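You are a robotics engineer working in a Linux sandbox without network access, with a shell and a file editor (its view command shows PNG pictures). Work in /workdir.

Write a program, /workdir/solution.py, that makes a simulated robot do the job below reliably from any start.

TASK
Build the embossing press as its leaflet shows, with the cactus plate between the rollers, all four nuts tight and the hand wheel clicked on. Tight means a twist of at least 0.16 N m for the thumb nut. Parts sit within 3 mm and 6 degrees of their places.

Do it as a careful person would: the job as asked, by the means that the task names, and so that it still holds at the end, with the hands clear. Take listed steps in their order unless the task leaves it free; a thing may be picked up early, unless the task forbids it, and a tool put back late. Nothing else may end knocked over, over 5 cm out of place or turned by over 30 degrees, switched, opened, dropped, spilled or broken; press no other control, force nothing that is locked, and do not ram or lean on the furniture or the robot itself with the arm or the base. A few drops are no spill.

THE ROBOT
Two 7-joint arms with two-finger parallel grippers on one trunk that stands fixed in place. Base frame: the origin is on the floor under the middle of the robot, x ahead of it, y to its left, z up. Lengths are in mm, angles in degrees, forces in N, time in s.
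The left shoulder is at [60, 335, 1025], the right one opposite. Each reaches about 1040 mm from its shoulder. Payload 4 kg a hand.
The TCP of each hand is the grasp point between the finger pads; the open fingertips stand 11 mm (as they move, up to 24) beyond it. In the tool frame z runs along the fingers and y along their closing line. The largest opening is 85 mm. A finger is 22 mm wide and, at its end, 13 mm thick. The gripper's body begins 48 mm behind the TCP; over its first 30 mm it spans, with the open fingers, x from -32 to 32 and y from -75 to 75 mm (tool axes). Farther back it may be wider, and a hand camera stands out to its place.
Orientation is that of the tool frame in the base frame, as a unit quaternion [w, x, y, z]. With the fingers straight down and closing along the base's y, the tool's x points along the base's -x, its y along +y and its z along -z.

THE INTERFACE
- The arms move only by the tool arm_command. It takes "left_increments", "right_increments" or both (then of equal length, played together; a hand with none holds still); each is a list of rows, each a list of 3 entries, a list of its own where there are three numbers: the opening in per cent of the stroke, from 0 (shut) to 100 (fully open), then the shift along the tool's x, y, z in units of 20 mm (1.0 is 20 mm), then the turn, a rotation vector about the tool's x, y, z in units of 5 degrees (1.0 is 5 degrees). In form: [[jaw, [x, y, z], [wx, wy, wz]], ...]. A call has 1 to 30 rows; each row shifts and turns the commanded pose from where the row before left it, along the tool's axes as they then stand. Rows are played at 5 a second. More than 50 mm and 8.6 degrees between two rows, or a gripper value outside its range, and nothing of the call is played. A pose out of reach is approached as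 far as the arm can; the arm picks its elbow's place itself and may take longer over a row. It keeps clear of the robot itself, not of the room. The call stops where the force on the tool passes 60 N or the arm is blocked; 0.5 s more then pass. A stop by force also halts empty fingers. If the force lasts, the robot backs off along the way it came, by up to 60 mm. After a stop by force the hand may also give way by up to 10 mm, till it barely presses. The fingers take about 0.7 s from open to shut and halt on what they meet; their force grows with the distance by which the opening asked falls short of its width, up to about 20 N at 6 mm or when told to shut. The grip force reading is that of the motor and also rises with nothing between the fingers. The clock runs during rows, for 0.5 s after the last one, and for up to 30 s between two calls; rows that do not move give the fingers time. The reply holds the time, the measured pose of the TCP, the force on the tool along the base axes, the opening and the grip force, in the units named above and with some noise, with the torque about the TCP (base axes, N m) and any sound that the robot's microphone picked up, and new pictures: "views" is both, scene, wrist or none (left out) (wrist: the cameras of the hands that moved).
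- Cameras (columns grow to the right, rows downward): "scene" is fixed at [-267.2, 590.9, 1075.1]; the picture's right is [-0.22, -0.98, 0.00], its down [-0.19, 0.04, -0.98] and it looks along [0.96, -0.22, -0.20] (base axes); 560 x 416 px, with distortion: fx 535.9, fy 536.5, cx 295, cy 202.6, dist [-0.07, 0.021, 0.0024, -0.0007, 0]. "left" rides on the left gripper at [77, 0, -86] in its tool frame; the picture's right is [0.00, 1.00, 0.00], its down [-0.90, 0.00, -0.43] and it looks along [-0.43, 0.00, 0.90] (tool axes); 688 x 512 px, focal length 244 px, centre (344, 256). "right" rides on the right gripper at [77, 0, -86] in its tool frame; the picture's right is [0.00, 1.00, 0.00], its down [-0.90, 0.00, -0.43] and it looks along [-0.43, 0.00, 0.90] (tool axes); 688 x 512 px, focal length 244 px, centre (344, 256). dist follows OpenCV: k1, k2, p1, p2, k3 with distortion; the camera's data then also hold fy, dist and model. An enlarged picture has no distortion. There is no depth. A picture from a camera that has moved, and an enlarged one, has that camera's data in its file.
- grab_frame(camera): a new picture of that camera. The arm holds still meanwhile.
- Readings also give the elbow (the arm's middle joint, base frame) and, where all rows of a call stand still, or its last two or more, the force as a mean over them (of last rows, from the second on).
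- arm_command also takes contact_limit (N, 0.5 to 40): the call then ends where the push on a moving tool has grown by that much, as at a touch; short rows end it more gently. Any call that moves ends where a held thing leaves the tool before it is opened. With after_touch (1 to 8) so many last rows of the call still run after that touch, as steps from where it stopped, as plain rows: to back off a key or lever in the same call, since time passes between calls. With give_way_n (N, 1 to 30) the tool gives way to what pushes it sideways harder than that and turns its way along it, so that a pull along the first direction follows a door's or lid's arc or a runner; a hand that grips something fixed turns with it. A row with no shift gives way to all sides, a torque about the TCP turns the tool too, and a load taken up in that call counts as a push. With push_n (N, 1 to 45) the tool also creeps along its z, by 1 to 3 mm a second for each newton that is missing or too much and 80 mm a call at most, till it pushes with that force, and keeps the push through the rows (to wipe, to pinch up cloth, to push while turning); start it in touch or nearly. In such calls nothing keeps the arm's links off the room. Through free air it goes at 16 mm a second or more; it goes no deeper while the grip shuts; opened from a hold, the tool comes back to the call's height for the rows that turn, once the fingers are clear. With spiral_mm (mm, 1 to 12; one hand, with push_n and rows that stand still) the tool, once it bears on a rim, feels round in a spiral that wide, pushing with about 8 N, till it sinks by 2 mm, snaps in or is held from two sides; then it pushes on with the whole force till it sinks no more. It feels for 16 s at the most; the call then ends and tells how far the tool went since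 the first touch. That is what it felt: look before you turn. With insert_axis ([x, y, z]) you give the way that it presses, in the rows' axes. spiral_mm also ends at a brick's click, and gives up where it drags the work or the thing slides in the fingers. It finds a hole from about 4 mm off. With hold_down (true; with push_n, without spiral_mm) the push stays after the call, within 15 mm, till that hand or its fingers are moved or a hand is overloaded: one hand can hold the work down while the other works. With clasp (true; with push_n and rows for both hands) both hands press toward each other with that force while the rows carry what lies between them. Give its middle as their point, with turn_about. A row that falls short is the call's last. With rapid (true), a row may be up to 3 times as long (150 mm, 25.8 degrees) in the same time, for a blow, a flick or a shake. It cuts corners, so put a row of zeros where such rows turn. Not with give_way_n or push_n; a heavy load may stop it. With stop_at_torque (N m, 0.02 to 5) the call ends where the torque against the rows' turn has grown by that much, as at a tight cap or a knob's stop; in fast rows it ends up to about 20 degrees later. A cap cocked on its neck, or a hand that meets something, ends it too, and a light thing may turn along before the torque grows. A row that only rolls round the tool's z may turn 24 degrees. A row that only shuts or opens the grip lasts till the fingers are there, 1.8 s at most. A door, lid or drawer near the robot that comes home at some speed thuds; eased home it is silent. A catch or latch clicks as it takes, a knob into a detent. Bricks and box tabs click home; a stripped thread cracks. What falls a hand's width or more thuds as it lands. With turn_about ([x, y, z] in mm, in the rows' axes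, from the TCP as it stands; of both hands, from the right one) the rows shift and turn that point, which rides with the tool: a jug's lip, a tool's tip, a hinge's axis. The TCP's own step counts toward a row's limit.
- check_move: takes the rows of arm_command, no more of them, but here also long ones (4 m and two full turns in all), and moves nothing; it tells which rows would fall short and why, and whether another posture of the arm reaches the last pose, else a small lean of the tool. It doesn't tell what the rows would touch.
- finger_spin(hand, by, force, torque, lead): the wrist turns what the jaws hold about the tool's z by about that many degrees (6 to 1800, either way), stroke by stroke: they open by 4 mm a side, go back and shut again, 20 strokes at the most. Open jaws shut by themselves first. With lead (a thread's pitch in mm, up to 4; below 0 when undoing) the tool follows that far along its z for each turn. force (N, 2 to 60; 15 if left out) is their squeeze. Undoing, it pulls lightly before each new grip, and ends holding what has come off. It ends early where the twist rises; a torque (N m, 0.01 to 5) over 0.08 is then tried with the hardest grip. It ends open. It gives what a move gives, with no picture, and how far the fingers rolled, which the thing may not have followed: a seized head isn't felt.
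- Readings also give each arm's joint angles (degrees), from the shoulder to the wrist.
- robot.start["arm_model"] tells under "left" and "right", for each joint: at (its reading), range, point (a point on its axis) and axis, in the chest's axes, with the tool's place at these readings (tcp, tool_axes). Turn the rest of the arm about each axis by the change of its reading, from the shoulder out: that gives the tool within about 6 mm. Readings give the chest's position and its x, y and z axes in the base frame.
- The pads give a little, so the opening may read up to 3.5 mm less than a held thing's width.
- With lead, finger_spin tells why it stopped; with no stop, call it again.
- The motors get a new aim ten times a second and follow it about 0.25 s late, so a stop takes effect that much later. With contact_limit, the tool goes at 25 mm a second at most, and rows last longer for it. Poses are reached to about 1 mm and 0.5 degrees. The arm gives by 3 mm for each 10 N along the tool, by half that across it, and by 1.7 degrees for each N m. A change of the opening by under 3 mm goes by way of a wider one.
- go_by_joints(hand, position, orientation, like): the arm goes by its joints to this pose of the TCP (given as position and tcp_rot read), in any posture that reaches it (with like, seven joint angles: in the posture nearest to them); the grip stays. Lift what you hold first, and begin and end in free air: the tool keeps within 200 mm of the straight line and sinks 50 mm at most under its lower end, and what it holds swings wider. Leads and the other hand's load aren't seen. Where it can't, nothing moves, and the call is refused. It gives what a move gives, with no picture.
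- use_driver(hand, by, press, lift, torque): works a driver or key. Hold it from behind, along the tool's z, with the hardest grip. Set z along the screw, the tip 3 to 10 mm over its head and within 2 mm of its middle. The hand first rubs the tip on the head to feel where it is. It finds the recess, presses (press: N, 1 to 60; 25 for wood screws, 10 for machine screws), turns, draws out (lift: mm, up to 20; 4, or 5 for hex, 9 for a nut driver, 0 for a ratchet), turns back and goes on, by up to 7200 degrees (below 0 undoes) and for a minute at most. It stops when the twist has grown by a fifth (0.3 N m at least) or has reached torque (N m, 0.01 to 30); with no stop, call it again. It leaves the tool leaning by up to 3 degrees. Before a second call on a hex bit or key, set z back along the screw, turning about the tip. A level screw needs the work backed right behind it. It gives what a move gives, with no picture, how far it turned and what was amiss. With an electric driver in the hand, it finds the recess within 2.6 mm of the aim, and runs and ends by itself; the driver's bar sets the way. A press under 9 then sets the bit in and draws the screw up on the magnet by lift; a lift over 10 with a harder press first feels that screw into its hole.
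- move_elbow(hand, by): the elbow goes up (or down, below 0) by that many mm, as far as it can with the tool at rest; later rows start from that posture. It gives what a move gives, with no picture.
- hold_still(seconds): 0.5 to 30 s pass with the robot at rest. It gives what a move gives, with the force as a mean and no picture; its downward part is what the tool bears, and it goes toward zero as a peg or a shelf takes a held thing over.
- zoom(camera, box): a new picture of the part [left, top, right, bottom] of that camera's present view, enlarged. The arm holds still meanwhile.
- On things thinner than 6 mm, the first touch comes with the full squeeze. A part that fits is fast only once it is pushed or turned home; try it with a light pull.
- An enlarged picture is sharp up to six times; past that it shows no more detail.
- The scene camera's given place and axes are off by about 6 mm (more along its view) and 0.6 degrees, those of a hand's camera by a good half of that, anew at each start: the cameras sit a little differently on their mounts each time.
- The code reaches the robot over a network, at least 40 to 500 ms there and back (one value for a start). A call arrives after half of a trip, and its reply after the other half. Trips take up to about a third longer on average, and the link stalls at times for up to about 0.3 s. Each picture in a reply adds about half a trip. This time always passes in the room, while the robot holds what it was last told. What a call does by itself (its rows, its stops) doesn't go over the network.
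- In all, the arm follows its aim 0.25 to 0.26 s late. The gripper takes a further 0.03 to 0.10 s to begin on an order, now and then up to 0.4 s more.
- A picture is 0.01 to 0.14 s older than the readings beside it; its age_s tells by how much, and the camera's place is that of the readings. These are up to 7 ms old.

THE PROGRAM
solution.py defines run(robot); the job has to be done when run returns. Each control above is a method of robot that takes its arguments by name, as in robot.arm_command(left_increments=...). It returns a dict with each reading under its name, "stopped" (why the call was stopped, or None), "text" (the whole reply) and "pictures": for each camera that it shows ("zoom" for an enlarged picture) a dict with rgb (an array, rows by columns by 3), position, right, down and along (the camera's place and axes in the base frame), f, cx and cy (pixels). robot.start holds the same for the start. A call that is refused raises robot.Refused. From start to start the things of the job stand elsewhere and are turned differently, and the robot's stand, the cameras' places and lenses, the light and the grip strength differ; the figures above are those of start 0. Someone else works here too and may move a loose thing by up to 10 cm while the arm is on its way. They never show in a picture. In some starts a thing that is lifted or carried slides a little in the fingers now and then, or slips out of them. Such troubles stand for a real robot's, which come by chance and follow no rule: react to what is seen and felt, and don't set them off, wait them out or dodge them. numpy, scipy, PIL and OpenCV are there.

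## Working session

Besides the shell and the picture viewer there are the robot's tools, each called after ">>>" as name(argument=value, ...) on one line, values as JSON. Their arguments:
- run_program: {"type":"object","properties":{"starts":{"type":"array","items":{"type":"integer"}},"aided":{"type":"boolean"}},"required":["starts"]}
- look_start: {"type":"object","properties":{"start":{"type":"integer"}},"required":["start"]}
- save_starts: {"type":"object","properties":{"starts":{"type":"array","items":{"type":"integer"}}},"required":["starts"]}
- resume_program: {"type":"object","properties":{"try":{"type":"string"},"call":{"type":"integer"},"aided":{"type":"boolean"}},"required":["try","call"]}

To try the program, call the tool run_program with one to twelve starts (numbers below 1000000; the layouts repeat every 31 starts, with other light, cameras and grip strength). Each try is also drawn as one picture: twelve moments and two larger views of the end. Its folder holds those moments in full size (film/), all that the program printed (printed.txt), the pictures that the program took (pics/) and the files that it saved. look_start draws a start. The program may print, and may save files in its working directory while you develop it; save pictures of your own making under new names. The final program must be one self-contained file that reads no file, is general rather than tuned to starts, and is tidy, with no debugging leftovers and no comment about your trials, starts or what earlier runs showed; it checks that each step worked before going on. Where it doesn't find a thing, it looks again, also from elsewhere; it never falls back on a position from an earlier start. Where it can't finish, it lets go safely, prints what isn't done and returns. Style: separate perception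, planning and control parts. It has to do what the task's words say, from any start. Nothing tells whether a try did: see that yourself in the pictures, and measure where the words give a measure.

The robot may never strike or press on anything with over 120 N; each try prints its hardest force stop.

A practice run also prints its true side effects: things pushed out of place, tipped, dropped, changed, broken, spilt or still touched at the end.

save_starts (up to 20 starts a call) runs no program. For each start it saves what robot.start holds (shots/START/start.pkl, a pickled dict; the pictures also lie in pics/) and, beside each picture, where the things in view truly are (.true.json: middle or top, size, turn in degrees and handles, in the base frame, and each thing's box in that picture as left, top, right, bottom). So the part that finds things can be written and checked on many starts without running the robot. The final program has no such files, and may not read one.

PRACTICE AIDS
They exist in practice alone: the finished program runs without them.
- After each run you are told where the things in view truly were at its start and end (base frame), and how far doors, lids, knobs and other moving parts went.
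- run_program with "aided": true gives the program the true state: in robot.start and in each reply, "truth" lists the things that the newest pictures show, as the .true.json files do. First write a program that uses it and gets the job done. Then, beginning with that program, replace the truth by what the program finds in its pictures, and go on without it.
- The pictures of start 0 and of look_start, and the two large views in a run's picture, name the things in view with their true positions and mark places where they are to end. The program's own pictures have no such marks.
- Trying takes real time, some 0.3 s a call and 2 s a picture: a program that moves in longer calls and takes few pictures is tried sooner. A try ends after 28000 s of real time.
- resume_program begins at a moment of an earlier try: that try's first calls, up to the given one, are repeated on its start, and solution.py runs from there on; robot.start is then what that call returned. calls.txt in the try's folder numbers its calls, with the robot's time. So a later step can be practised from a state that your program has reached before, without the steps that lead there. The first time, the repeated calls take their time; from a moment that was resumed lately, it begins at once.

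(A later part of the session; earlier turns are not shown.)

```bash
cd /workdir; cat src/10_models.py src/40_planning.py
```

```text
# ======================================================================================
# Models of the things
# ======================================================================================

# The frame is bolted to the bench, so the bench's edges are given in the press's axes. Walls stand
# at its right end and behind it.
BENCH_HEIGHT = 740.0
BENCH_FRONT, BENCH_BACK, BENCH_RIGHT = -135.0, 360.0, 396.0
PRESS_FLOORS = (10, 30, 48, 66, 84)
STUDS = [(x, y) for y in (40, -40) for x in (-29, 29)]


def frame_shape():
    shape = Shape(6.0).box((-100, 100), (-50.3, 50.3), (0, 10), "teal")
    for s in SIGNS:
        shape.box((100 * s, 120 * s), (-12, 12), (0, 4.5), "teal", edges=False)
        shape.box((36 * s, 80 * s), (-14, 14), (10, 43), "teal")
        for x in (44, 72):
            shape.cylinder((x * s, 0, 0), Z, 2.5, (43, 48.6), "steel", (False, False))
        for t in SIGNS:
            shape.box((10.4 * s, 42 * s), (34 * t, 46 * t), (10, 75), "teal")
            shape.cylinder((29 * s, 40 * t, 0), Z, 3, (75, 96), "steel", (False, False))
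    return shape


def block_shape():
    shape = Shape(2.5).box((-10, 10), (-6.4, 6.4), (-16, 5.5), "gold", edges=False)
    for s in SIGNS:
        shape.box((-14, 14), (6.4 * s, 9.5 * s), (-15, 5.5), "gold", edges=False)
        cheek = [(5.3, 5.5), (5.3, 13), (7.2, 16)]
        shape.piece([(x * s, y, z) for x, z in cheek + [(10, 16), (10, 5.5)] for y in (-9.5, 9.5)], "gold")
        for x, half, z in ((7.2, 9.5, 16), (5.3, 9.5, 13), (10, 6.4, 16), (10, 6.4, -14.7)):
            shape.line((x * s, -half, z), (x * s, half, z))
        shape.line((-5.3, 9.5 * s, 5.5), (5.3, 9.5 * s, 5.5))
        for t in SIGNS:
            shape.box((10 * s, 14 * s), (6.4 * t, 9.5 * t), (5.5, 16), "gold", edges=False)
            shape.line(*[(x * s, 9.5 * t, z) for x, z in cheek + [(14, 16), (14, -13)]])
            shape.line((14 * s, 9.5 * t, 16), (14 * s, 6.4 * t, 16), (14 * s, 6.4 * t, -13))
            shape.line((14 * s, 6.4 * t, 16), (10 * s, 6.4 * t, 16))
            shape.line((14 * s, 7.2 * t, -14.5), (14 * s, 8.7 * t, -14.5))
    return shape


def roller_shape(colour, front_end):
    shape = Shape().cylinder((0, 0, 0), Y, 13, (-28.5, 28.5), colour, (False, False))
    shape.ring(-30 * Y, Y, 11.5).ring(30 * Y, Y, 11.5)
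    shape.cylinder((0, 0, 0), Y, 5, (30, 53), "steel", (False, True))
    shape.cylinder((0, 0, 0), Y, 5, (max(front_end, -56), -30), "steel", (True, False))
    if front_end < -56:
        shape.cylinder((0, 0, 0), Y, 4, (front_end + 1.5, -56), "steel", (False, False))
        shape.ring(front_end * Y, Y, 2.6)
    return shape


def slab_shape(size, colour, holes=(), radius=0.0):
    shape = Shape().box(*[(-s / 2, s / 2) for s in size], colour)
    for x, s in itertools.product(holes, SIGNS):
        shape.ring(np.array([x, 0, s * size[2] / 2]), Z, radius)
    return shape


def nut_shape():
    shape = Shape(2.0).cylinder((0, 0, 0), Z, 12.2, (-2.2, 6.2), "black")
    shape.cylinder((0, 0, 0), Z, 11.2, (6.2, 7), "black", (False, True))
    shape.cylinder((0, 0, 0), Z, 8.1, (-7, -2.2), "black", (True, False))
    return shape.ring(7 * Z, Z, 3.4).ring(-7 * Z, Z, 3.4)


def wheel_shape():
    shape = Shape().cylinder((0, 0, 0), Y, 27.5, (-5.3, 5.3), "red", (False, False))
    shape.cylinder((0, 0, 0), Y, 25.8, (-7.1, 7.1), "red").barrels.pop()
    shape.cylinder((0, 0, 0), Y, 10, (7.1, 14.75), "red", (False, True))
    return shape.ring(14.75 * Y, Y, 4.5)


def board_shape():
    """The neighbouring kit's board, with room for the cacti and blossoms that stand on it."""
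    shape = Shape(8.0).box((-60, 60), (-85, 85), (-10, 10), "wood")
    shape.box((-56, 56), (-76, -9), (10, 29), None, edges=False)
    return shape.box((-48, 48), (9, 92), (10, 117), None, edges=False)


def leaflet_shape():
    shape = Shape(10.0).line((-210, 46, 80), (-210, 0, 0), (210, 0, 0), (210, 46, 80))
    return shape.piece([(x, y, z) for x in (-210, 210) for y, z in ((0, 0), (153, 265), (200, 0))], "white")


@dataclass(frozen=True)
class Pinch:
    """A pair of faces that the pads can bear on: their normal, the width between them and their extent.

    The grip may be moved along the faces to each of the offsets. The bite is how far the fingertips
    reach past the point that they aim at.
    """
    axis: int
    width: float
    spans: tuple
    offsets: tuple = ((0, 0, 0),)
    least_bite: float = -8.0


@dataclass(eq=False)
class Kind:
    """A kind of thing, modelled as it sits in the press.

    girth: the least width of a patch of its colour that is worth a closer look.
    rests: the ways it can lie, the usual one first, as its upward axis and its middle's height.
    flips: the axes about which a half turn leaves it the same; round_axis: any turn does.
    near_flip: an axis about which a half turn leaves it only nearly the same.
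    """
    name: str
    shape: Shape
    colour: str
    girth: float
    rests: list
    count: int = 1
    pinches: tuple = ()
    flips: tuple = ()
    round_axis: np.ndarray = None
    near_flip: np.ndarray = None
    headings: tuple = (-180, 180)

    def radius(self):
        shown = [corners for corners, colour in zip(self.shape.pieces, self.shape.colours) if colour]
        return float(np.linalg.norm(np.vstack(shown), axis=1).max())

    def symmetries(self):
        flips = [np.eye(4)] + [turn(axis, 180) for axis in self.flips]
        if self.round_axis is None:
            return np.array(flips)
        return np.array([flip @ turn(self.round_axis, a) for flip in flips for a in range(0, 360, 15)])

    def lowest(self, place):
        """How far the thing's lowest point is above the bench."""
        return float(apply(place, self.shape.corners)[:, 2].min())

    def nearest(self, place, other):
        """The pose that puts the thing at the same place and is turned least from another pose."""
        same = min(place @ self.symmetries, key=lambda turned: difference(turned, other)[1])
        if self.round_axis is None:
            return same
        tilt = swing(other[:3, :3] @ self.round_axis, same[:3, :3] @ self.round_axis)
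        return pose(same[:3, 3], rotation(tilt) @ other[:3, :3])

    def squared(self, place):
        """The same place, with a round thing's x axis turned level."""
        if self.round_axis is None or abs(place[2, :3] @ self.round_axis) > 0.999:
            return place
        level_x = unit(np.cross(place[:3, :3] @ self.round_axis, Z)) @ place[:3, :3]
        return place @ turn(self.round_axis, arctan(level_x @ np.cross(self.round_axis, X), level_x @ X))


FRAME = frame_shape()
UNKNOWN_LEFT = Shape(15.0).box((-600, -340), (-100, 110), (0, 135), None, edges=False)
UNKNOWN_BACK_LEFT = Shape(15.0).box((-900, -400), (130, BENCH_BACK), (0, 265), None, edges=False)
UNKNOWN_BACK = Shape(15.0).box((-400, BENCH_RIGHT), (130, BENCH_BACK), (0, 265), None, edges=False)


def spread(axis, *distances):
    return tuple(tuple(d * axis) for d in sorted({sign * d for d in distances for sign in SIGNS}))


ROLLER_PINCH = Pinch(0, 26, ((0, 0), (-28, 28), (-4, 4)), spread(Y, 0, 8, 16), 4)
BLOCK = Kind("bearing block", block_shape(), "gold", 10, [(Z, 16), (Y, 9.5), (X, 14), (-Z, 16)], 4,
             (Pinch(1, 19, ((-14, 14), (0, 0), (-15, 16))), Pinch(0, 28, ((0, 0), (-9.5, 9.5), (-15, 16)))), (Z,))
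STEEL_ROLLER = Kind("steel roller", roller_shape("steel", -72), "steel", 15, [(Z, 21), (Z, 13)], 1,
                    (ROLLER_PINCH,), round_axis=Y, near_flip=Z)
BLACK_ROLLER = Kind("black roller", roller_shape("black", -53), "black", 17, [(Z, 21), (Z, 13)], 1,
                    (ROLLER_PINCH,), (Z,), Y)
FEED_TABLE = Kind("feed table", slab_shape((80, 54, 6), "slate", (-14, 14), 3.5), "slate", 17, [(Z, 3)], 2,
                  (Pinch(1, 54, ((-40, 40), (0, 0), (-3, 3)), spread(X, 0, 7, 14, 24)),
                   Pinch(0, 80, ((0, 0), (-27, 27), (-3, 3)), spread(Y, 0, 8, 16))), (X, Y, Z))
PLATE = Kind("cactus plate", slab_shape((170, 52, 6), "cream"), "cream", 24, [(Z, 19), (Z, 3)], 1,
             (Pinch(1, 52, ((-85, 85), (0, 0), (-3, 3)), spread(X, 0, 20, 40, 58, 66)),))
CAP_BAR = Kind("cap bar", slab_shape((84, 16, 10), "gold", (-29, 29), 3.6), "gold", 7, [(Z, 5), (Y, 8)], 2,
               (Pinch(1, 16, ((-42, 42), (0, 0), (-5, 5)), spread(X, 0, 10, 20, 28)),
                Pinch(2, 10, ((-42, 42), (-8, 8), (0, 0)), spread(X, 0, 20))), (X, Y, Z))
NUT = Kind("thumb nut", nut_shape(), "black", 9, [(Z, 7), (X, 12.2), (-Z, 7)], 4,
           (Pinch(0, 24, ((0, 0), (-4, 4), (-2, 6)), spread(Y, 0, 4, 8)),), round_axis=Z, near_flip=X)
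WHEEL = Kind("hand wheel", wheel_shape(), "red", 9, [(Z, 31), (Z, 27.5), (Y, 7.1), (-Y, 14.75)], 1,
             (Pinch(0, 55, ((0, 0), (-6, 6), (-7, 7)), least_bite=4),), round_axis=Y, near_flip=Z)
PARTS = [PLATE, WHEEL, BLACK_ROLLER, FEED_TABLE, CAP_BAR, BLOCK, NUT, STEEL_ROLLER]
LEAFLET = Kind("leaflet", leaflet_shape(), "white", 0, [(Z, 0)], 2)
BOARD = Kind("garden board", board_shape(), "wood", 45, [(Z, 10)], headings=(-9, 10))


@dataclass(eq=False)
class Step:
    """A step of the leaflet. The part comes in straight, first meets the press at the entry and is last
    looked at from the standoff; both are distances from its seat."""
    name: str
    kind: Kind
    seat: np.ndarray
    entry: float
    standoff: float
    way_in: tuple = (0, 0, -1)

    @property
    def way(self):
        return np.array(self.way_in, float)


SIDES = (("back", 40), ("front", -40))
STEPS = [*[Step(f"lower {side} block", BLOCK, shift(0, y, 26), 65, 74) for side, y in SIDES],
         Step("steel roller", STEEL_ROLLER, shift(0, 0, 36.5), 10.5, 52),
         *[Step(f"upper {side} block", BLOCK, shift(0, y, 58), 33, 42) for side, y in SIDES],
         *[Step(f"{side} feed table", FEED_TABLE, shift(x, 0, 46), 5.6, 15) for side, x in (("right", 58), ("left", -58))],
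         Step("cactus plate", PLATE, shift(0, 0, 52.5), 2, 32),
         Step("black roller", BLACK_ROLLER, shift(0, 0, 68.5), 10.5, 20),
         *[Step(f"{side} cap bar", CAP_BAR, shift(0, y, 80), 21, 28) for side, y in SIDES],
         *[Step(f"thumb nut {k + 1}", NUT, shift(x, y, 92), 11, 19) for k, (x, y) in enumerate(STUDS)],
         Step("hand wheel", WHEEL, shift(0, -70.75, 36.5), 16, 24, (0, 1, 0))]


# The hand, in the tool's axes.

CAMERA = pose((77, 0, -86), np.array([[0, 1, 0], [-0.9022, 0, -0.4313], [-0.4313, 0, 0.9022]]).T)
FULL_GAP = 85.4


def fingertip(gap):
    """How far beyond the grasp point the fingertips stand at this opening."""
    return np.sqrt(57.15 ** 2 - (gap / 2 - 4.9) ** 2) - 32.0


@functools.cache
def hand_boxes(gap):
    """The fingers, the gripper and the arm's last links as boxes: pairs of a pose and half sizes."""
    def box(xs, ys, zs):
        spans = np.array([xs, ys, zs], float)
        return pose(spans.mean(1)), abs(spans[:, 1] - spans[:, 0]) / 2

    def link(start, end, half_x, half_thickness):
        start, end = np.array([0, *start], float), np.array([0, *end], float)
        along = unit(end - start)
        return (pose((start + end) / 2, np.array([X, np.cross(along, X), along]).T),
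                np.array([half_x, half_thickness, length(end - start) / 2]))

    tip, half = fingertip(gap), gap / 2
    boxes = []
    for s in SIGNS:
        boxes += [box((-11, 11), (half * s, (half + 8) * s), (tip - 38, tip)),
                  box((-11, 11), ((half + 6) * s, (half + 13.5) * s), (tip - 45, tip - 4)),
                  box((-14, 14), ((half + 4) * s, (half + 32) * s), (tip - 60, tip - 40)),
                  link(((half + 8) * s, tip - 43), (12.7 * s, -83), 19.5, 6),
                  box((-14, 14), (min(half + 20, 58) * s, 76 * s), (-97, -34))]
    return boxes + [box((-32, 32), (-40, 40), (-90, -47)),
                    box((-56, 45), (-46, 46), (-150, -76)),
                    box((45, 98), (-30, 30), (-150, -78)),
                    box((-48, 92), (-48, 48), (-250, -150))]


@functools.cache
def hand_shape(gap):
    """What the hand's own camera sees of the gripper."""
    shape = Shape().box((-21, 21), (-30, 30), (-88, -45), "hand", edges=False)
    for place, half in hand_boxes(gap)[:10]:
        shape.piece(apply(place, list(itertools.product(*zip(-half, half)))), "hand")
    return shape



# ======================================================================================
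# Planning: reach, clearance and paths
# ======================================================================================

UPPER_ARM, FOREARM, HAND = 421.0, 314.4, 309.5
JOINT_RADIUS = 62.0
LIFT = 30.0
WALLS = np.array([[-1, 0, 0, BENCH_RIGHT - 4], [0, -1, 0, BENCH_BACK - 4]])


def links(shoulder, joints):
    """The poses of the elbow, the wrist and the tool at these joint angles."""
    azimuth, lean, swivel, flex, twist, bend, roll = joints
    elbow = shoulder @ turn(Z, azimuth) @ turn(Y, lean) @ turn(Z, swivel) @ shift(z=UPPER_ARM)
    wrist = elbow @ turn(Y, flex) @ shift(z=FOREARM) @ turn(Z, twist)
    return elbow, wrist, wrist @ turn(Y, bend) @ shift(z=HAND) @ turn(Z, 180 + roll)


class Posture:
    """How an arm stands, elbow up, with its tool at a pose or at each of a stack of poses.

    spare tells how far it is from its nearest limit; below 0 the pose is out of reach.
    """

    def __init__(self, shoulder, tool):
        tool = inverse(shoulder) @ tool
        fingers = tool[..., :3, 2]
        wrist = tool[..., :3, 3] - HAND * fingers
        stretch, azimuth = np.linalg.norm(wrist, axis=-1), heading(wrist)
        along = (UPPER_ARM ** 2 - FOREARM ** 2 + stretch ** 2) / (2 * stretch)
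        lean = angle(wrist, Z) - np.degrees(np.arccos(np.minimum(along / UPPER_ARM, 1)))
        elbow = UPPER_ARM * (np.sin(np.radians(lean))[..., None] * level(azimuth) + np.cos(np.radians(lean))[..., None] * Z)
        forearm, sideways = unit(wrist - elbow), level(azimuth + 90)
        twist = arctan(dot(fingers, sideways), dot(fingers, np.cross(sideways, forearm)))
        bend = angle(forearm, fingers)
        self.roll = -arctan(dot(forearm, tool[..., :3, 1]), dot(forearm, tool[..., :3, 0]))
        self.joints = np.stack([azimuth, lean, 0 * lean, angle(elbow, forearm), twist, bend, self.roll], -1)
        self.spare = np.min([(722 - stretch) / 2, (stretch - 290) / 2, 111 - bend, bend - 20, 125 - abs(twist),
                             163 - abs(self.roll), 120 - abs(azimuth)], 0)


class Obstacles:
    """What a hand has to keep clear of: the walls, and things given by points on their surfaces."""

    def __init__(self, clouds):
        points = np.vstack([np.zeros((0, 3)), *clouds])
        self.points = points[points[:, 2].argsort()]
        self.heights = self.points[:, 2].copy()

    def near(self, point, radius, above=-np.inf):
        return Obstacles([self.points[(np.linalg.norm(self.points - point, axis=1) < radius) & (self.heights > above)]])

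    def clearance(self, tool, boxes, limit):
        """The least distance, up to a limit, from boxes given in the tool's axes to a thing or a wall."""
        places, halves = (np.array(column) for column in zip(*boxes))
        centres, axes = places[:, :3, 3], places[:, :3, :3]
        planes = np.vstack([WALLS, (0, 0, 1, 0)]) @ tool
        gaps = (planes[:, 3] + centres @ planes[:, :3].T - (abs(planes[:, :3] @ axes) * halves[:, None]).sum(2)).min(0)
        extents = (abs(axes) * halves[:, None]).sum(2) + limit
        local = apply(inverse(tool), self.points[self.heights.searchsorted(gaps[-1] - limit):])
        for k, (low, high) in enumerate(zip((centres - extents).min(0), (centres + extents).max(0))):
            local = local[(local[:, k] > low) & (local[:, k] < high)]
        box, point = np.nonzero((abs(local - centres[:, None]) < extents[:, None]).all(2))
        beyond = abs(np.einsum("ij,ijk->ik", local[point] - centres[box], axes[box])) - halves[box]
        distances = np.linalg.norm(np.maximum(beyond, 0), axis=1) + np.minimum(beyond.max(1), 0)
        return float(min(gaps[:-1].min(), distances.min(initial=limit)))


def height_over_bench(tool, boxes):
    """How far the lowest of the boxes is above the bench, for a tool pose or a stack of them."""
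    up = tool[..., 2, :3]
    return tool[..., 2, 3] + np.min([up @ place[:3, 3] - abs(up @ place[:3, :3]) @ half for place, half in boxes], 0)


def wall_room(shoulder, joints):
    """The least distance from the elbow and the wrist to a wall."""
    return min((WALLS @ link[:, 3]).min() for link in links(shoulder, joints)[:2]) - JOINT_RADIUS


def held_box(kind, hold):
    """A box round a thing in the hand; hold is the thing's pose in the tool's axes."""
    low, high = kind.shape.corners.min(0), kind.shape.corners.max(0)
    return hold @ pose((low + high) / 2), (high - low) / 2


def lift_for(thing, obstacles):
    """The straight move that lifts a thing clear: upward, and aslant where something overhangs it."""
    def room(way):
        box = [held_box(thing.kind, np.eye(4))]
        return min(above.clearance(moved(thing.place, share * way), box, 4.0) for share in np.linspace(0.25, 1, 7))

    above = obstacles.near(thing.position, thing.kind.radius + 60, thing.position[2] + 3)
    ways = [LIFT * Z] + [LIFT * Z + aside * level(a) for aside in (7, 14, 24) for a in range(0, 360, 45)]
    return max(ways, key=lambda way: room(way) - 0.06 * length(way[:2]))


@dataclass
class Stop:
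    """A pose of the tool on a route, with the arm's joint angles there."""
    tool: np.ndarray
    joints: np.ndarray


class Routes:
    """Clear ways for an arm to a goal, the lowest first, as lists of poses for moves by the joints.

    Near an end that has less room than the margin, so much room is enough.
    """

    MARGIN = 12.0
    OPEN_AIR = np.array([0, -70, 200])

    def __init__(self, arm, goal, obstacles):
        self.shoulder, self.boxes, self.obstacles = arm.shoulder, arm.boxes, obstacles
        self.ends = Stop(arm.aim, arm.joints), Stop(goal, Posture(arm.shoulder, goal).joints)
        self.needs = [self.room(end) - 1.5 for end in self.ends]

    def __iter__(self):
        for tight, tools in itertools.product((80, np.inf), self.plain()):
            stops = [self.stop(tool) for tool in tools if min(difference(tool, end.tool)[0] for end in self.ends) > 5]
            way = [self.ends[0], *stops, self.ends[1]]
            if all(stops) and all(self.passable(*leg, tight) for leg in itertools.pairwise(way)):
                yield [stop.tool for stop in way[1:]]
        way = self.explored()
        if way:
            yield [stop.tool for stop in self.shortened(way)[1:]]

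    def stop(self, tool):
        posture = Posture(self.shoulder, tool)
        return Stop(tool, posture.joints) if posture.spare > -2 else None

    def room(self, stop):
        return min(self.obstacles.clearance(stop.tool, self.boxes, self.MARGIN + 3),
                   height_over_bench(stop.tool, self.boxes), wall_room(self.shoulder, stop.joints))

    def passable(self, a, b, tight=np.inf):
        """Whether the joints can swing evenly from one stop to the other. The ends are tight within a distance."""
        errors = [stop.tool[:3, 3] - links(self.shoulder, stop.joints)[2][:3, 3] for stop in (a, b)]
        count = int(max(abs(b.joints - a.joints).max() / 6, difference(a.tool, b.tool)[0] / 14)) + 2
        for share in sorted(np.arange(1, count + 1) / count, key=lambda share: round(share * count) % 4):
            joints = a.joints + share * (b.joints - a.joints)
            tool = moved(links(self.shoulder, joints)[2], errors[0] + share * (errors[1] - errors[0]))
            needs = [need for end, need in zip(self.ends, self.needs) if length((tool - end.tool)[:3, 3]) < tight]
            sinks = tool[2, 3] < min(a.tool[2, 3], b.tool[2, 3]) - 45
            if sinks or self.room(Stop(tool, joints)) < min([self.MARGIN, *needs]):
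                return False
        return True

    def lifted(self, tool, height):
        """The pose raised to a height, and drawn in as far as the arm's reach needs."""
        tool = moved(tool, max(0.0, height - tool[2, 3]) * Z)
        inward = unit((self.shoulder - tool)[:3, 3] * [1, 1, 0])
        return moved(tool, 2.2 * max(0.0, 1 - Posture(self.shoulder, tool).spare) * inward)

    def plain(self):
        """Yields the poses between the ends of the plain ways: straight, lifted, and along the bench's front."""
        start, goal = (end.tool for end in self.ends)
        yield []
        for height in min(start[2, 3], goal[2, 3]) + np.array([25, 50, 85, 130, 190, 260]):
            first, last = self.lifted(start, height), self.lifted(goal, height)
            yield from ([first], [last], [first, last])
            out, back = (pose((np.clip(tool[0, 3], -260, 120), -40, height), tool[:3, :3]) for tool in (start, goal))
            for middle in ([out], [back], [out, back]):
                yield from (middle, [first, *middle, last])

    def explored(self):
        """A way made of short steps that grow at random from both ends toward open air till two meet, or None."""
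        random = np.random.default_rng(0)
        trees = [[[end]] for end in self.ends]
        for side in (0, 1) * 200:
            own, other = trees[side], trees[1 - side][-1]
            way = own[-1 - int(len(own) * random.random() ** 4)]
            tool = way[-1].tool
            step = 25 * unit(self.OPEN_AIR - tool[:3, 3]) + random.normal(0, 20, 3)
            stop = self.stop(pose(tool[:3, 3] + step, rotation(random.normal(0, 6, 3)) @ tool[:3, :3]))
            if stop and self.passable(way[-1], stop):
                own.append([*way, stop])
                if self.passable(stop, other[-1]):
                    return other + own[-1][::-1] if side else own[-1] + other[::-1]
        return None

    def shortened(self, way):
        if len(way) < 3:
            return way
        farthest = next((k for k in range(len(way) - 1, 1, -1) if self.passable(way[0], way[k], 250)), 1)
        return way[:1] + self.shortened(way[farthest:])


@functools.cache
def glances():
    """Directions from a camera to its target, each with tool axes that show the target above the fingers."""
    sights = [-Z] + [rotation(slant * level(a)) @ -Z for slant in (12, 24, 36, 48) for a in range(0, 360, 30)]
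    turns = [CAMERA[:3, :3] @ rotation(bearing * Y) @ rotation(elevation * X)
             for elevation, bearing in ((28, 0), (20, 0), (12, 0), (15, 30), (15, -30))]
    found = [(sight, pointing(sight, level(azimuth + 7)) @ rotation(90 * Z) @ camera.T)
             for sight in sights for azimuth in range(0, 360, 20) for camera in turns]
    return tuple(np.array(column) for column in zip(*found))


def viewpoints(arm, points, distance, obstacles, hidden, earlier=(), wish=None):
    """Yields tool poses from which the hand's camera sees the points, the most fitting first.

    hidden tells what share of the points things hide from an eye. The camera keeps away from the
    lines of sight of the earlier eyes. wish adds a cost for tool poses and their postures.
    """
    target = points.mean(0)
    sights, axes = glances()
    tools = pose(target - distance * sights - axes @ CAMERA[:3, 3], axes)
    cameras, posture = tools @ CAMERA, Posture(arm.shoulder, tools)
    right, down, depth = np.moveaxis((points - cameras[:, None, :3, 3]) @ cameras[:, :3, :3], 2, 0)
    lost = ((down > 0.09 * depth) | (down < -depth) | (abs(right) > 1.35 * depth)).mean(1)
    cost = (200 * lost + 0.6 * angle(sights, -Z) + 0.3 * angle(axes[:, :, 2], -Z) + 2 * np.maximum(0, 12 - posture.spare)
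            + abs(posture.joints - arm.joints).max(1) / 5 + (wish(tools, posture) if wish else 0))
    for eye in earlier:
        cost += 3 * np.maximum(0, 32 - angle(sights, unit(target - eye)))
    distinct, which = np.unique(sights, axis=0, return_inverse=True)
    cost += 150 * np.array([hidden(points, target - distance * sight) for sight in distinct])[which.ravel()]
    boxes = hand_boxes(FULL_GAP)
    usable = np.nonzero((posture.spare > 2) & (height_over_bench(tools, boxes) > 35))[0]
    for k in usable[cost[usable].argsort()][:600]:
        if wall_room(arm.shoulder, posture.joints[k]) > 20 and obstacles.clearance(tools[k], boxes, 20) >= 20:
            yield tools[k]


def parking_poses(arm):
    """Poses that keep an idle arm out of the other's way, the most fitting first."""
    rated = []
    for azimuth in range(-70, 41, 10):
        direction = level(azimuth * arm.outward)
        tool = arm.shoulder @ pose(310 * direction + 60 * Z, pointing(-Z, direction))
        rated.append((-Obstacles([]).clearance(tool, hand_boxes(FULL_GAP), 110) - 0.2 * azimuth, azimuth, tool))
    return [tool for _, _, tool in sorted(rated)]
```

```bash
cd /workdir; cat src/50_grips.py src/60_arm.py
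```

```text
# ======================================================================================
# Planning: grips and transfers
# ======================================================================================

APPROACH = 42.0
BENCH_GAP = 0.5
FIRM_AREA = 55


@dataclass
class Grips:
    """All grips on a kind of thing: the tool's pose in the thing's axes, the width held, a cost, and
    whether the pads cover enough of it to push it home."""
    tools: np.ndarray
    widths: np.ndarray
    costs: np.ndarray
    firm: np.ndarray


def approaches(kind, pinch):
    """Yields the distinct ways to come at a pair of faces, as the tool's axes at a point between them."""
    axis, met = np.eye(3)[pinch.axis], set()
    half_turns = [same for same in kind.symmetries if np.allclose(same @ same, np.eye(4))
                  and np.allclose(abs(same), np.eye(4))]
    for degrees, sign, offset in itertools.product(np.arange(0, 360, 7.5), SIGNS, pinch.offsets):
        fingers = rotation(degrees * axis) @ np.roll(axis, 1)
        way = pose(offset, np.array([np.cross(sign * axis, fingers), sign * axis, fingers]).T)
        key = min(tuple((same @ way).round(3).flat) for same in half_turns)
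        if key not in met:
            met.add(key)
            yield way


@functools.cache
def grips_on(kind):
    """A grip costs more the less of the faces the pads cover and the farther they are from the middle."""
    found = []
    for pinch in kind.pinches:
        face = np.array(list(itertools.product(*[np.arange(low + 0.5, high) if high > low else [0.0]
                                                 for low, high in pinch.spans])))
        ample = min(len(face), 22 * min(high - low for low, high in pinch.spans if high > low), 330)
        for way in approaches(kind, pinch):
            across, _, along = apply(inverse(way), face).T
            body = apply(inverse(way), kind.shape.cloud)
            deepest = body[abs(body[:, 0]) < 34, 2].min() + fingertip(pinch.width) + 44
            for bite in np.arange(pinch.least_bite, min(deepest, 12.5)):
                pad = (abs(across) < 11) & (along < bite) & (along > bite - 36)
                if pad.sum() >= 16 and (pad & (abs(across) < 9) & (along < bite - 1.5)).sum() >= 8:
                    firm = pad.sum() >= min(FIRM_AREA, 0.6 * ample)
                    cost = (12 * max(0, np.log(ample / pad.sum())) + 0.5 * abs(face[pad].mean(0) @ way[:3, 0])
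                            + 0.05 * abs(bite - 5) + 15 * (pinch is not kind.pinches[0]) + 15 * (not firm))
                    found.append((way @ shift(z=bite - fingertip(pinch.width)), pinch.width, cost, firm))
    return Grips(*(np.array(column) for column in zip(*found)))


def clear_of_bench(tools, widths):
    """For a stack of tool poses, whether the hand stays above the bench while it holds these widths and lets go."""
    clear = np.zeros(len(tools), bool)
    for width in set(widths):
        own = widths == width
        for boxes, gap in ((hand_boxes(width)[:10], BENCH_GAP), (hand_boxes(width)[10:], 8),
                           (hand_boxes(min(width + 9, FULL_GAP))[:10], BENCH_GAP)):
            own[own] = height_over_bench(tools[own], boxes) > gap
        clear |= own
    return clear


@dataclass
class Stance:
    """A hand at a thing: the tool's pose, the opening with which it comes or goes, and a cost."""
    tool: np.ndarray
    opening: float
    cost: float


class Stances:
    """For each grip on a thing at a place, how well an arm can stand there with it.

    The hand takes the thing up from there along the way out, or leaves it there after bringing it in.
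    A thing that lies askew to the place, to be turned by the shutting fingers, is given as points.
    """

    def __init__(self, arm, kind, place, obstacles, way_out=LIFT * Z, allowed=True, grips=None, spinning=False, askew=None):
        self.arm, self.grips, self.way_out = arm, grips or grips_on(kind), way_out
        self.spinning, self.askew = spinning, askew is not None and Obstacles([askew])
        self.places = kind.squared(place) @ kind.symmetries
        self.obstacles = obstacles.near(place[:3, 3], 330)
        self.known = {}
        downward = -self.grips.tools[:, :3, 2] @ self.places[:, 2, :3].T
        grips, places = np.nonzero((downward > (0.998 if spinning else 0.42)) & np.reshape(allowed, (-1, 1)))
        tools = self.places[places] @ self.grips.tools[grips]
        clear = clear_of_bench(tools, self.grips.widths[grips])
        tools, grips, places = tools[clear], grips[clear], places[clear]
        self.above_bench = np.isin(np.arange(len(downward)), grips)
        posture = Posture(arm.shoulder, tools)
        spare = np.minimum(posture.spare, Posture(arm.shoulder, pose(tools[:, :3, 3] + way_out, tools[:, :3, :3])).spare)
        cost = (0.5 * angle(tools[:, :3, 2], -Z) + 1.5 * np.maximum(0, 8 - spare)
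                + abs(posture.roll) / (6 if spinning else 40))
        self.costs = np.full(downward.shape, np.inf)
        self.costs[grips, places] = np.where(spare > 0, cost, np.inf)
        self.least = self.costs.min(1)

    def room(self, tool, width, opening, limit):
        """The least clearance of the hand at the thing, on its way out with it and on its way without."""
        checks = [(tool, opening), (tool, width)]
        checks += [(tool @ shift(z=-APPROACH * share), opening) for share in (0.3, 0.65, 1)]
        checks += [(moved(tool, self.way_out * share), width) for share in (0.3, 0.65, 1)]
        checks += [(tool @ turn(Z, a), opening) for a in range(30, 360, 30) if self.spinning]
        for place, gap in checks:
            limit = self.obstacles.clearance(place, hand_boxes(gap), limit)
            if limit < 1:
                break
        return limit

    def stance(self, tool, width, cost):
        """The stance at a tool pose with the opening that serves best, or None if the hand has no room."""
        found = []
        for spare, penalty in ((16, 4), (28, 4)) if self.askew else ((9, 4), (16, 0)):
            opening = min(width + spare, FULL_GAP)
            if self.askew and self.askew.clearance(tool, hand_boxes(opening), 3) < 3:
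                continue
            room = self.room(tool, width, opening, 5.0)
            if room < 1 or wall_room(self.arm.shoulder, Posture(self.arm.shoulder, tool).joints) < 15:
                break
            found.append(Stance(tool, opening, cost + penalty + 3 * (5 - room)))
        return cheapest(found)

    def best(self, grip):
        """The best clear stance with one of the grips, or None."""
        if grip not in self.known:
            found = None
            for k in self.costs[grip].argsort()[:14]:
                if self.costs[grip, k] < (found.cost if found else np.inf):
                    tool = self.places[k] @ self.grips.tools[grip]
                    found = cheapest([found, self.stance(tool, self.grips.widths[grip], self.costs[grip, k])])
            self.known[grip] = found
        return self.known[grip]

    def usable(self, allowed, most=80):
        """Which of the allowed grips have a clear stance, as far as the cheapest ones go."""
        usable, costs = np.zeros(len(self.least), bool), np.where(allowed, self.grips.costs + self.least, np.inf)
        for grip in costs.argsort()[:1500]:
            if usable.sum() == most or np.isinf(costs[grip]):
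                break
            usable[grip] = self.best(grip) is not None
        return usable


def cheapest(options):
    return min(filter(None, options), key=lambda option: option.cost, default=None)


@dataclass
class Transfer:
    """How an arm takes a thing from one place to another. hold is the thing's pose in the tool's axes."""
    arm: object
    hold: np.ndarray
    width: float
    take: Stance
    lift: np.ndarray
    leave: Stance
    firm: bool
    cost: float

    @property
    def place(self):
        return self.leave.tool @ self.hold


def plan_transfer(takes, leaves, bound=np.inf):
    """The best transfer by a grip that serves at both places and costs less than the bound, or None."""
    grips, best = takes.grips, None
    least = grips.costs + takes.least + leaves.least
    for tried, grip in enumerate(least.argsort()[:900]):
        if least[grip] >= bound - 2 or best and tried > 120:
            break
        take = takes.best(grip)
        leave = take and leaves.best(grip)
        if leave and grips.costs[grip] + take.cost + leave.cost < bound:
            bound = grips.costs[grip] + take.cost + leave.cost
            best = Transfer(takes.arm, inverse(grips.tools[grip]), grips.widths[grip], take, takes.way_out, leave,
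                            grips.firm[grip], bound)
    return best


@dataclass
class Load:
    """A thing in the hand: its pose in the tool's axes, the width held and the opening that frees it."""
    kind: Kind
    hold: np.ndarray
    width: float
    opening: float

    @property
    def grips(self):
        return Grips(inverse(self.hold)[None], np.array([self.width]), np.zeros(1), np.ones(1, bool))


def places_on(spot, kind, up):
    """Poses in which a thing lies on a spot with one of its axes up."""
    for degrees in range(0, 360, 360 if kind.round_axis is not None and kind.round_axis @ up else 30):
        axes = rotation(degrees * Z) @ upright(up)
        yield pose(spot - kind.lowest(pose(axes=axes)) * Z, axes)


class Planner:
    """Chooses which thing is to be moved next for a step, and how. The first of the arms builds the press."""

    # Where the fingers would meet the bench before the thing does, it is let go so far above it.
    CLEARANCES = (0, 4, 9)
    SKEWS = (15, -15, 30, -30)

    def __init__(self, scene, arms):
        self.scene, self.arms = scene, arms

    def obstacles(self, without=()):
        return Obstacles(self.scene.clouds(without))

    def choose(self, kind):
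        """The loose thing of a kind that is to be tried first."""
        return min(self.scene.all(kind), key=lambda thing: (
            1000 * thing.failures + self.arms[0].distance(thing.position) - 300 * thing.score))

    def hindrance(self, thing):
        """The topmost of the loose parts that lie on a thing, or else one that lies on the press, or None."""
        others = self.scene.loose_parts(but=thing)
        above = [other for other in others if other.lies_on(thing)]
        above = above or [other for other in others if (abs(other.position[:2]) < (90, 55)).all() and other.score > Scene.GOOD]
        return max(above, key=lambda other: other.position[2], default=None)

    def neighbours(self, thing):
        """The loose parts that may be in the way of a hand at the thing, the nearest first."""
        def gap(other):
            return np.linalg.norm(other.cloud - thing.position, axis=1).min() - thing.kind.radius

        return sorted((other for other in self.scene.loose_parts(but=thing) if gap(other) < 25), key=gap)

    def spots(self, thing, away_from=None):
        """Free spots for a thing, the handiest first."""
        def cost(spot):
            point, room = spot
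            main, other = (arm.distance(point) for arm in self.arms)
            crowding = 5 * max(0, 150 - length(point - away_from.position)) if away_from else 0
            return (2 * max(0, thing.kind.radius + 30 - room) + max(0, main - 660) + 0.3 * max(0, other - 800)
                    + 0.05 * length(point - thing.position) + crowding)

        spots = self.scene.free_spots(min(thing.kind.radius, 45) + 4, [thing])
        return [point for point, _ in sorted(spots, key=cost)[:6]]

    def takes(self, thing, skew=0):
        """Each arm's stances at a thing. With a skew, the fingers turn it by so much as they shut."""
        obstacles, lift = self.obstacles([thing]), lift_for(thing, Obstacles(self.scene.solid_clouds([thing])))
        place = pose(thing.position, rotation(skew * Z) @ thing.place[:3, :3])
        return [Stances(arm, thing.kind, place, obstacles, lift, askew=thing.cloud if skew else None) for arm in self.arms]

    def seats(self, step, thing):
        """The stances in which a step's part can be brought home."""
        grips, spinning = grips_on(step.kind), step.kind is NUT
        allowed = grips.widths == step.kind.pinches[0].width
        if spinning:
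            allowed &= abs(grips.tools[:, :2, 3]).max(1) < 2
        return Stances(self.arms[0], step.kind, step.seat, self.obstacles([thing]), -step.standoff * step.way, allowed,
                       spinning=spinning)

    def staging(self, thing, takes, seats=None, away_from=None):
        """A transfer that lays a thing on a free spot, or None.

        Given stances at its seat, it is laid so that it can go on from there with a firm grip. Failing
        that, it is laid the right way up, or else on a side.
        """
        kind, obstacles, spots = thing.kind, self.obstacles([thing]), self.spots(thing, away_from)
        sides = dict.fromkeys(tuple(up) for up, _ in kind.rests)
        goals = [(Z, seats)] * bool(seats) + [(np.array(up), None) for up in sides]
        for (up, onward), clearance in itertools.product(goals, self.CLEARANCES):
            resting = next(places_on(clearance * Z, kind, up))
            fitting = Stances(self.arms[0], kind, resting, Obstacles([])).above_bench
            usable = [(take, grips) for take in takes for grips in [take.usable(fitting)] if grips.any()]
            onward_grips = onward and usable and onward.usable(fitting & onward.grips.firm)
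            for spot in spots:
                best = None
                for (take, grips), place in itertools.product(usable, places_on(spot + clearance * Z, kind, up)):
                    leaves = Stances(take.arm, kind, place, obstacles, allowed=grips)
                    transfer = plan_transfer(take, leaves, best.cost if best else np.inf)
                    if transfer and onward:
                        retakes = Stances(onward.arm, kind, moved(place, -clearance * Z), obstacles, allowed=onward_grips)
                        then = plan_transfer(retakes, onward)
                        transfer = then and replace(transfer, cost=transfer.cost + then.cost / 2)
                    if transfer:
                        best = cheapest([best, replace(transfer, cost=transfer.cost + 20 * (take.arm is not self.arms[0]))])
                if best:
                    return best
        return None

    def aside(self, thing, away_from):
        """A transfer that takes a thing out of another's way, or None."""
        transfers = (self.staging(thing, self.takes(thing, skew), away_from=away_from) for skew in (0, *self.SKEWS))
        return next(filter(None, transfers), None)

    def toward_seat(self, step, thing):
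        """A transfer of a step's part and whether it ends in the seat, rather than on the bench; or None and False."""
        takes, seats = self.takes(thing), self.seats(step, thing)
        direct = plan_transfer(takes[0], seats)
        staging = None if direct and direct.firm else self.staging(thing, takes, seats)
        if direct and not staging:
            return direct, True
        for skew in self.SKEWS:
            staging = staging or self.staging(thing, self.takes(thing, skew), seats)
        return staging, False

    def put_down(self, arm):
        """A stance in which an arm can lay what it holds on a free spot, or None."""
        load, obstacles = arm.load, self.obstacles()
        spots = self.spots(Thing(load.kind, arm.aim @ load.hold))
        for (up, _), clearance, spot in itertools.product(load.kind.rests, self.CLEARANCES, spots):
            stance = cheapest(Stances(arm, load.kind, place, obstacles, grips=load.grips).best(0)
                              for place in places_on(spot + clearance * Z, load.kind, up))
            if stance:
                return stance
        return None


# ======================================================================================
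# Control: one arm
# ======================================================================================

SHOULDERS = {"left": (60, 335, 1025), "right": (60, -335, 1025)}
JOINT_SIGNS = {"left": np.array([-1, 1, 1, 1, 1, 1, 1]), "right": np.array([1, 1, -1, 1, -1, 1, -1])}


class Trouble(Exception):
    """A step didn't go as planned."""


def camera_pose(picture):
    axes = np.array([picture[name] for name in ("right", "down", "along")]).T
    return pose(picture["position"], Rotation.from_matrix(axes).as_matrix())


class Arm:
    """Moves one arm, keeps track of where its tool is, and takes its pictures.

    base is the robot's pose, aim where the tool was told to be, and measured where it reads to be.
    While the hand is in among things, way_out is the pose to which it can go straight back.
    """

    def __init__(self, robot, side):
        self.robot, self.side = robot, side
        self.outward = np.sign(SHOULDERS[side][1])
        self.base = shift(z=-BENCH_HEIGHT)
        self.opening, self.load, self.way_out = FULL_GAP, None, None
        self.calibrated = self.parked = False
        self.read(robot.start)
        self.aim = self.measured
        self.mount = inverse(self.measured) @ self.base @ camera_pose(robot.start["pictures"][side])

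    @property
    def shoulder(self):
        return self.base @ pose(SHOULDERS[self.side])

    @property
    def boxes(self):
        return hand_boxes(round(self.gap)) + ([held_box(self.load.kind, self.load.hold)] if self.load else [])

    @property
    def holding(self):
        return self.load is not None and -4.5 < self.gap - self.load.width < 2.5

    def distance(self, point):
        """How far a point is from the shoulder, seen from above."""
        return length(self.shoulder[:2, 3] - point[:2])

    def rebase(self, press):
        """Goes over to the axes of the press, which has been found at this pose."""
        self.base, self.aim, self.measured = (inverse(press) @ matrix for matrix in (self.base, self.aim, self.measured))

    def read(self, reply):
        w, x, y, z = reply[self.side + "_tcp_rot"]
        self.measured = self.base @ pose(reply[self.side + "_position"], Rotation.from_quat([x, y, z, w]).as_matrix())
        self.gap = reply[self.side + "_finger_gap"]
        self.force = self.base[:3, :3] @ reply[self.side + "_force"]
        self.joints = JOINT_SIGNS[self.side] * reply[self.side + "_joint angles"]
        self.text = reply["text"]
        self.stopped = reply["stopped"] or ""
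        self.heard = str(reply.get("heard", ""))

    def arrive(self, reply, goal):
        """Takes in the reply to a move; tells whether the goal was reached without a stop."""
        self.read(reply)
        self.parked = False
        reached = not self.stopped and not any(words in self.text for words in ("out of reach", "measured one"))
        self.aim = goal if reached and difference(goal, self.measured)[0] < 6 else self.measured
        return reached

    def play(self, poses, **options):
        """Runs straight from pose to pose; tells whether the last one was reached without a stop."""
        steps = [inverse(a) @ b for a, b in itertools.pairwise([self.aim, *poses])]
        rows = [[100 * self.opening / FULL_GAP, (step[:3, 3] / 20).tolist(), (rotation_vector(step) / 5).tolist()]
                for step in steps]
        for first in range(0, len(rows), 30):
            reply = self.robot.arm_command(**{self.side + "_increments": rows[first:first + 30]}, **options)
            if not self.arrive(reply, poses[first:first + 30][-1]):
                return False
        return True

    def move(self, goal, stride=15.0, **options):
        return self.play(interpolate(self.aim, goal, stride), **options)

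    def push(self, direction, force, spiral=0.0, rows=3):
        """Bears on along a direction with a force, feeling round for the way in if a spiral is given."""
        options = {"spiral_mm": spiral} if spiral else {}
        self.play([self.aim] * rows, push_n=force, insert_axis=(direction @ self.aim[:3, :3]).tolist(), **options)
        self.aim = self.measured

    def spin(self, **options):
        """Turns what is between the fingers, stroke by stroke; gives how far they rolled."""
        reply = self.robot.finger_spin(hand=self.side, **options)
        self.read(reply)
        self.aim, self.opening = self.measured, self.gap
        return abs(reply.get("fingers rolled", 0))

    def set_fingers(self, opening):
        self.opening = float(np.clip(opening, 0, FULL_GAP))
        self.play([self.aim] * 2)

    def go_by_joints(self, goal):
        """Swings the joints evenly to a pose, ending with the elbow up."""
        target = inverse(self.base) @ goal
        x, y, z, w = Rotation.from_matrix(target[:3, :3]).as_quat().tolist()
        like = JOINT_SIGNS[self.side] * Posture(self.shoulder, goal).joints
        reply = self.robot.go_by_joints(hand=self.side, position=target[:3, 3].tolist(), orientation=[w, x, y, z],
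                                        like=like.tolist())
        return self.arrive(reply, goal)

    def travel(self, goal, obstacles):
        """Goes to a pose by a clear way; tells whether there was one."""
        for stops in itertools.islice(Routes(self, goal, obstacles), 3):
            note("route", *[show(stop) for stop in stops])
            for done, stop in enumerate(stops):
                try:
                    arrived = self.go_by_joints(stop)
                except self.robot.Refused as refusal:
                    note("refused", refusal)
                    if done:
                        raise Trouble(f"the {self.side} arm can't go on") from refusal
                    break
                if not arrived:
                    raise Trouble(f"the {self.side} arm was stopped on its way")
            else:
                return True
        return False

    def view(self, picture):
        return View(picture, between(self.aim, self.measured, 0.25) @ self.mount, self.mount, self.gap)

    def zoom(self, points):
        """An enlarged picture that takes in the points, as far as the camera sees them."""
        lens = self.robot.start["pictures"][self.side]
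        size = np.array(lens["rgb"].shape[1::-1])
        local = apply(inverse(self.aim @ self.mount), points)
        pixels = np.clip(local[:, :2] / np.maximum(local[:, 2:], 1) * lens["f"] + size / 2, 0, size)
        low, high = pixels.min(0), pixels.max(0)
        half = size * np.clip(((high - low) / size).max(), 1 / 6, 1) / 2
        centre = np.clip((low + high) / 2, half, size - half)
        box = [int(round(value)) for value in (*(centre - half), *(centre + half))]
        return self.view(self.robot.zoom(camera=self.side, box=box)["pictures"]["zoom"])
```

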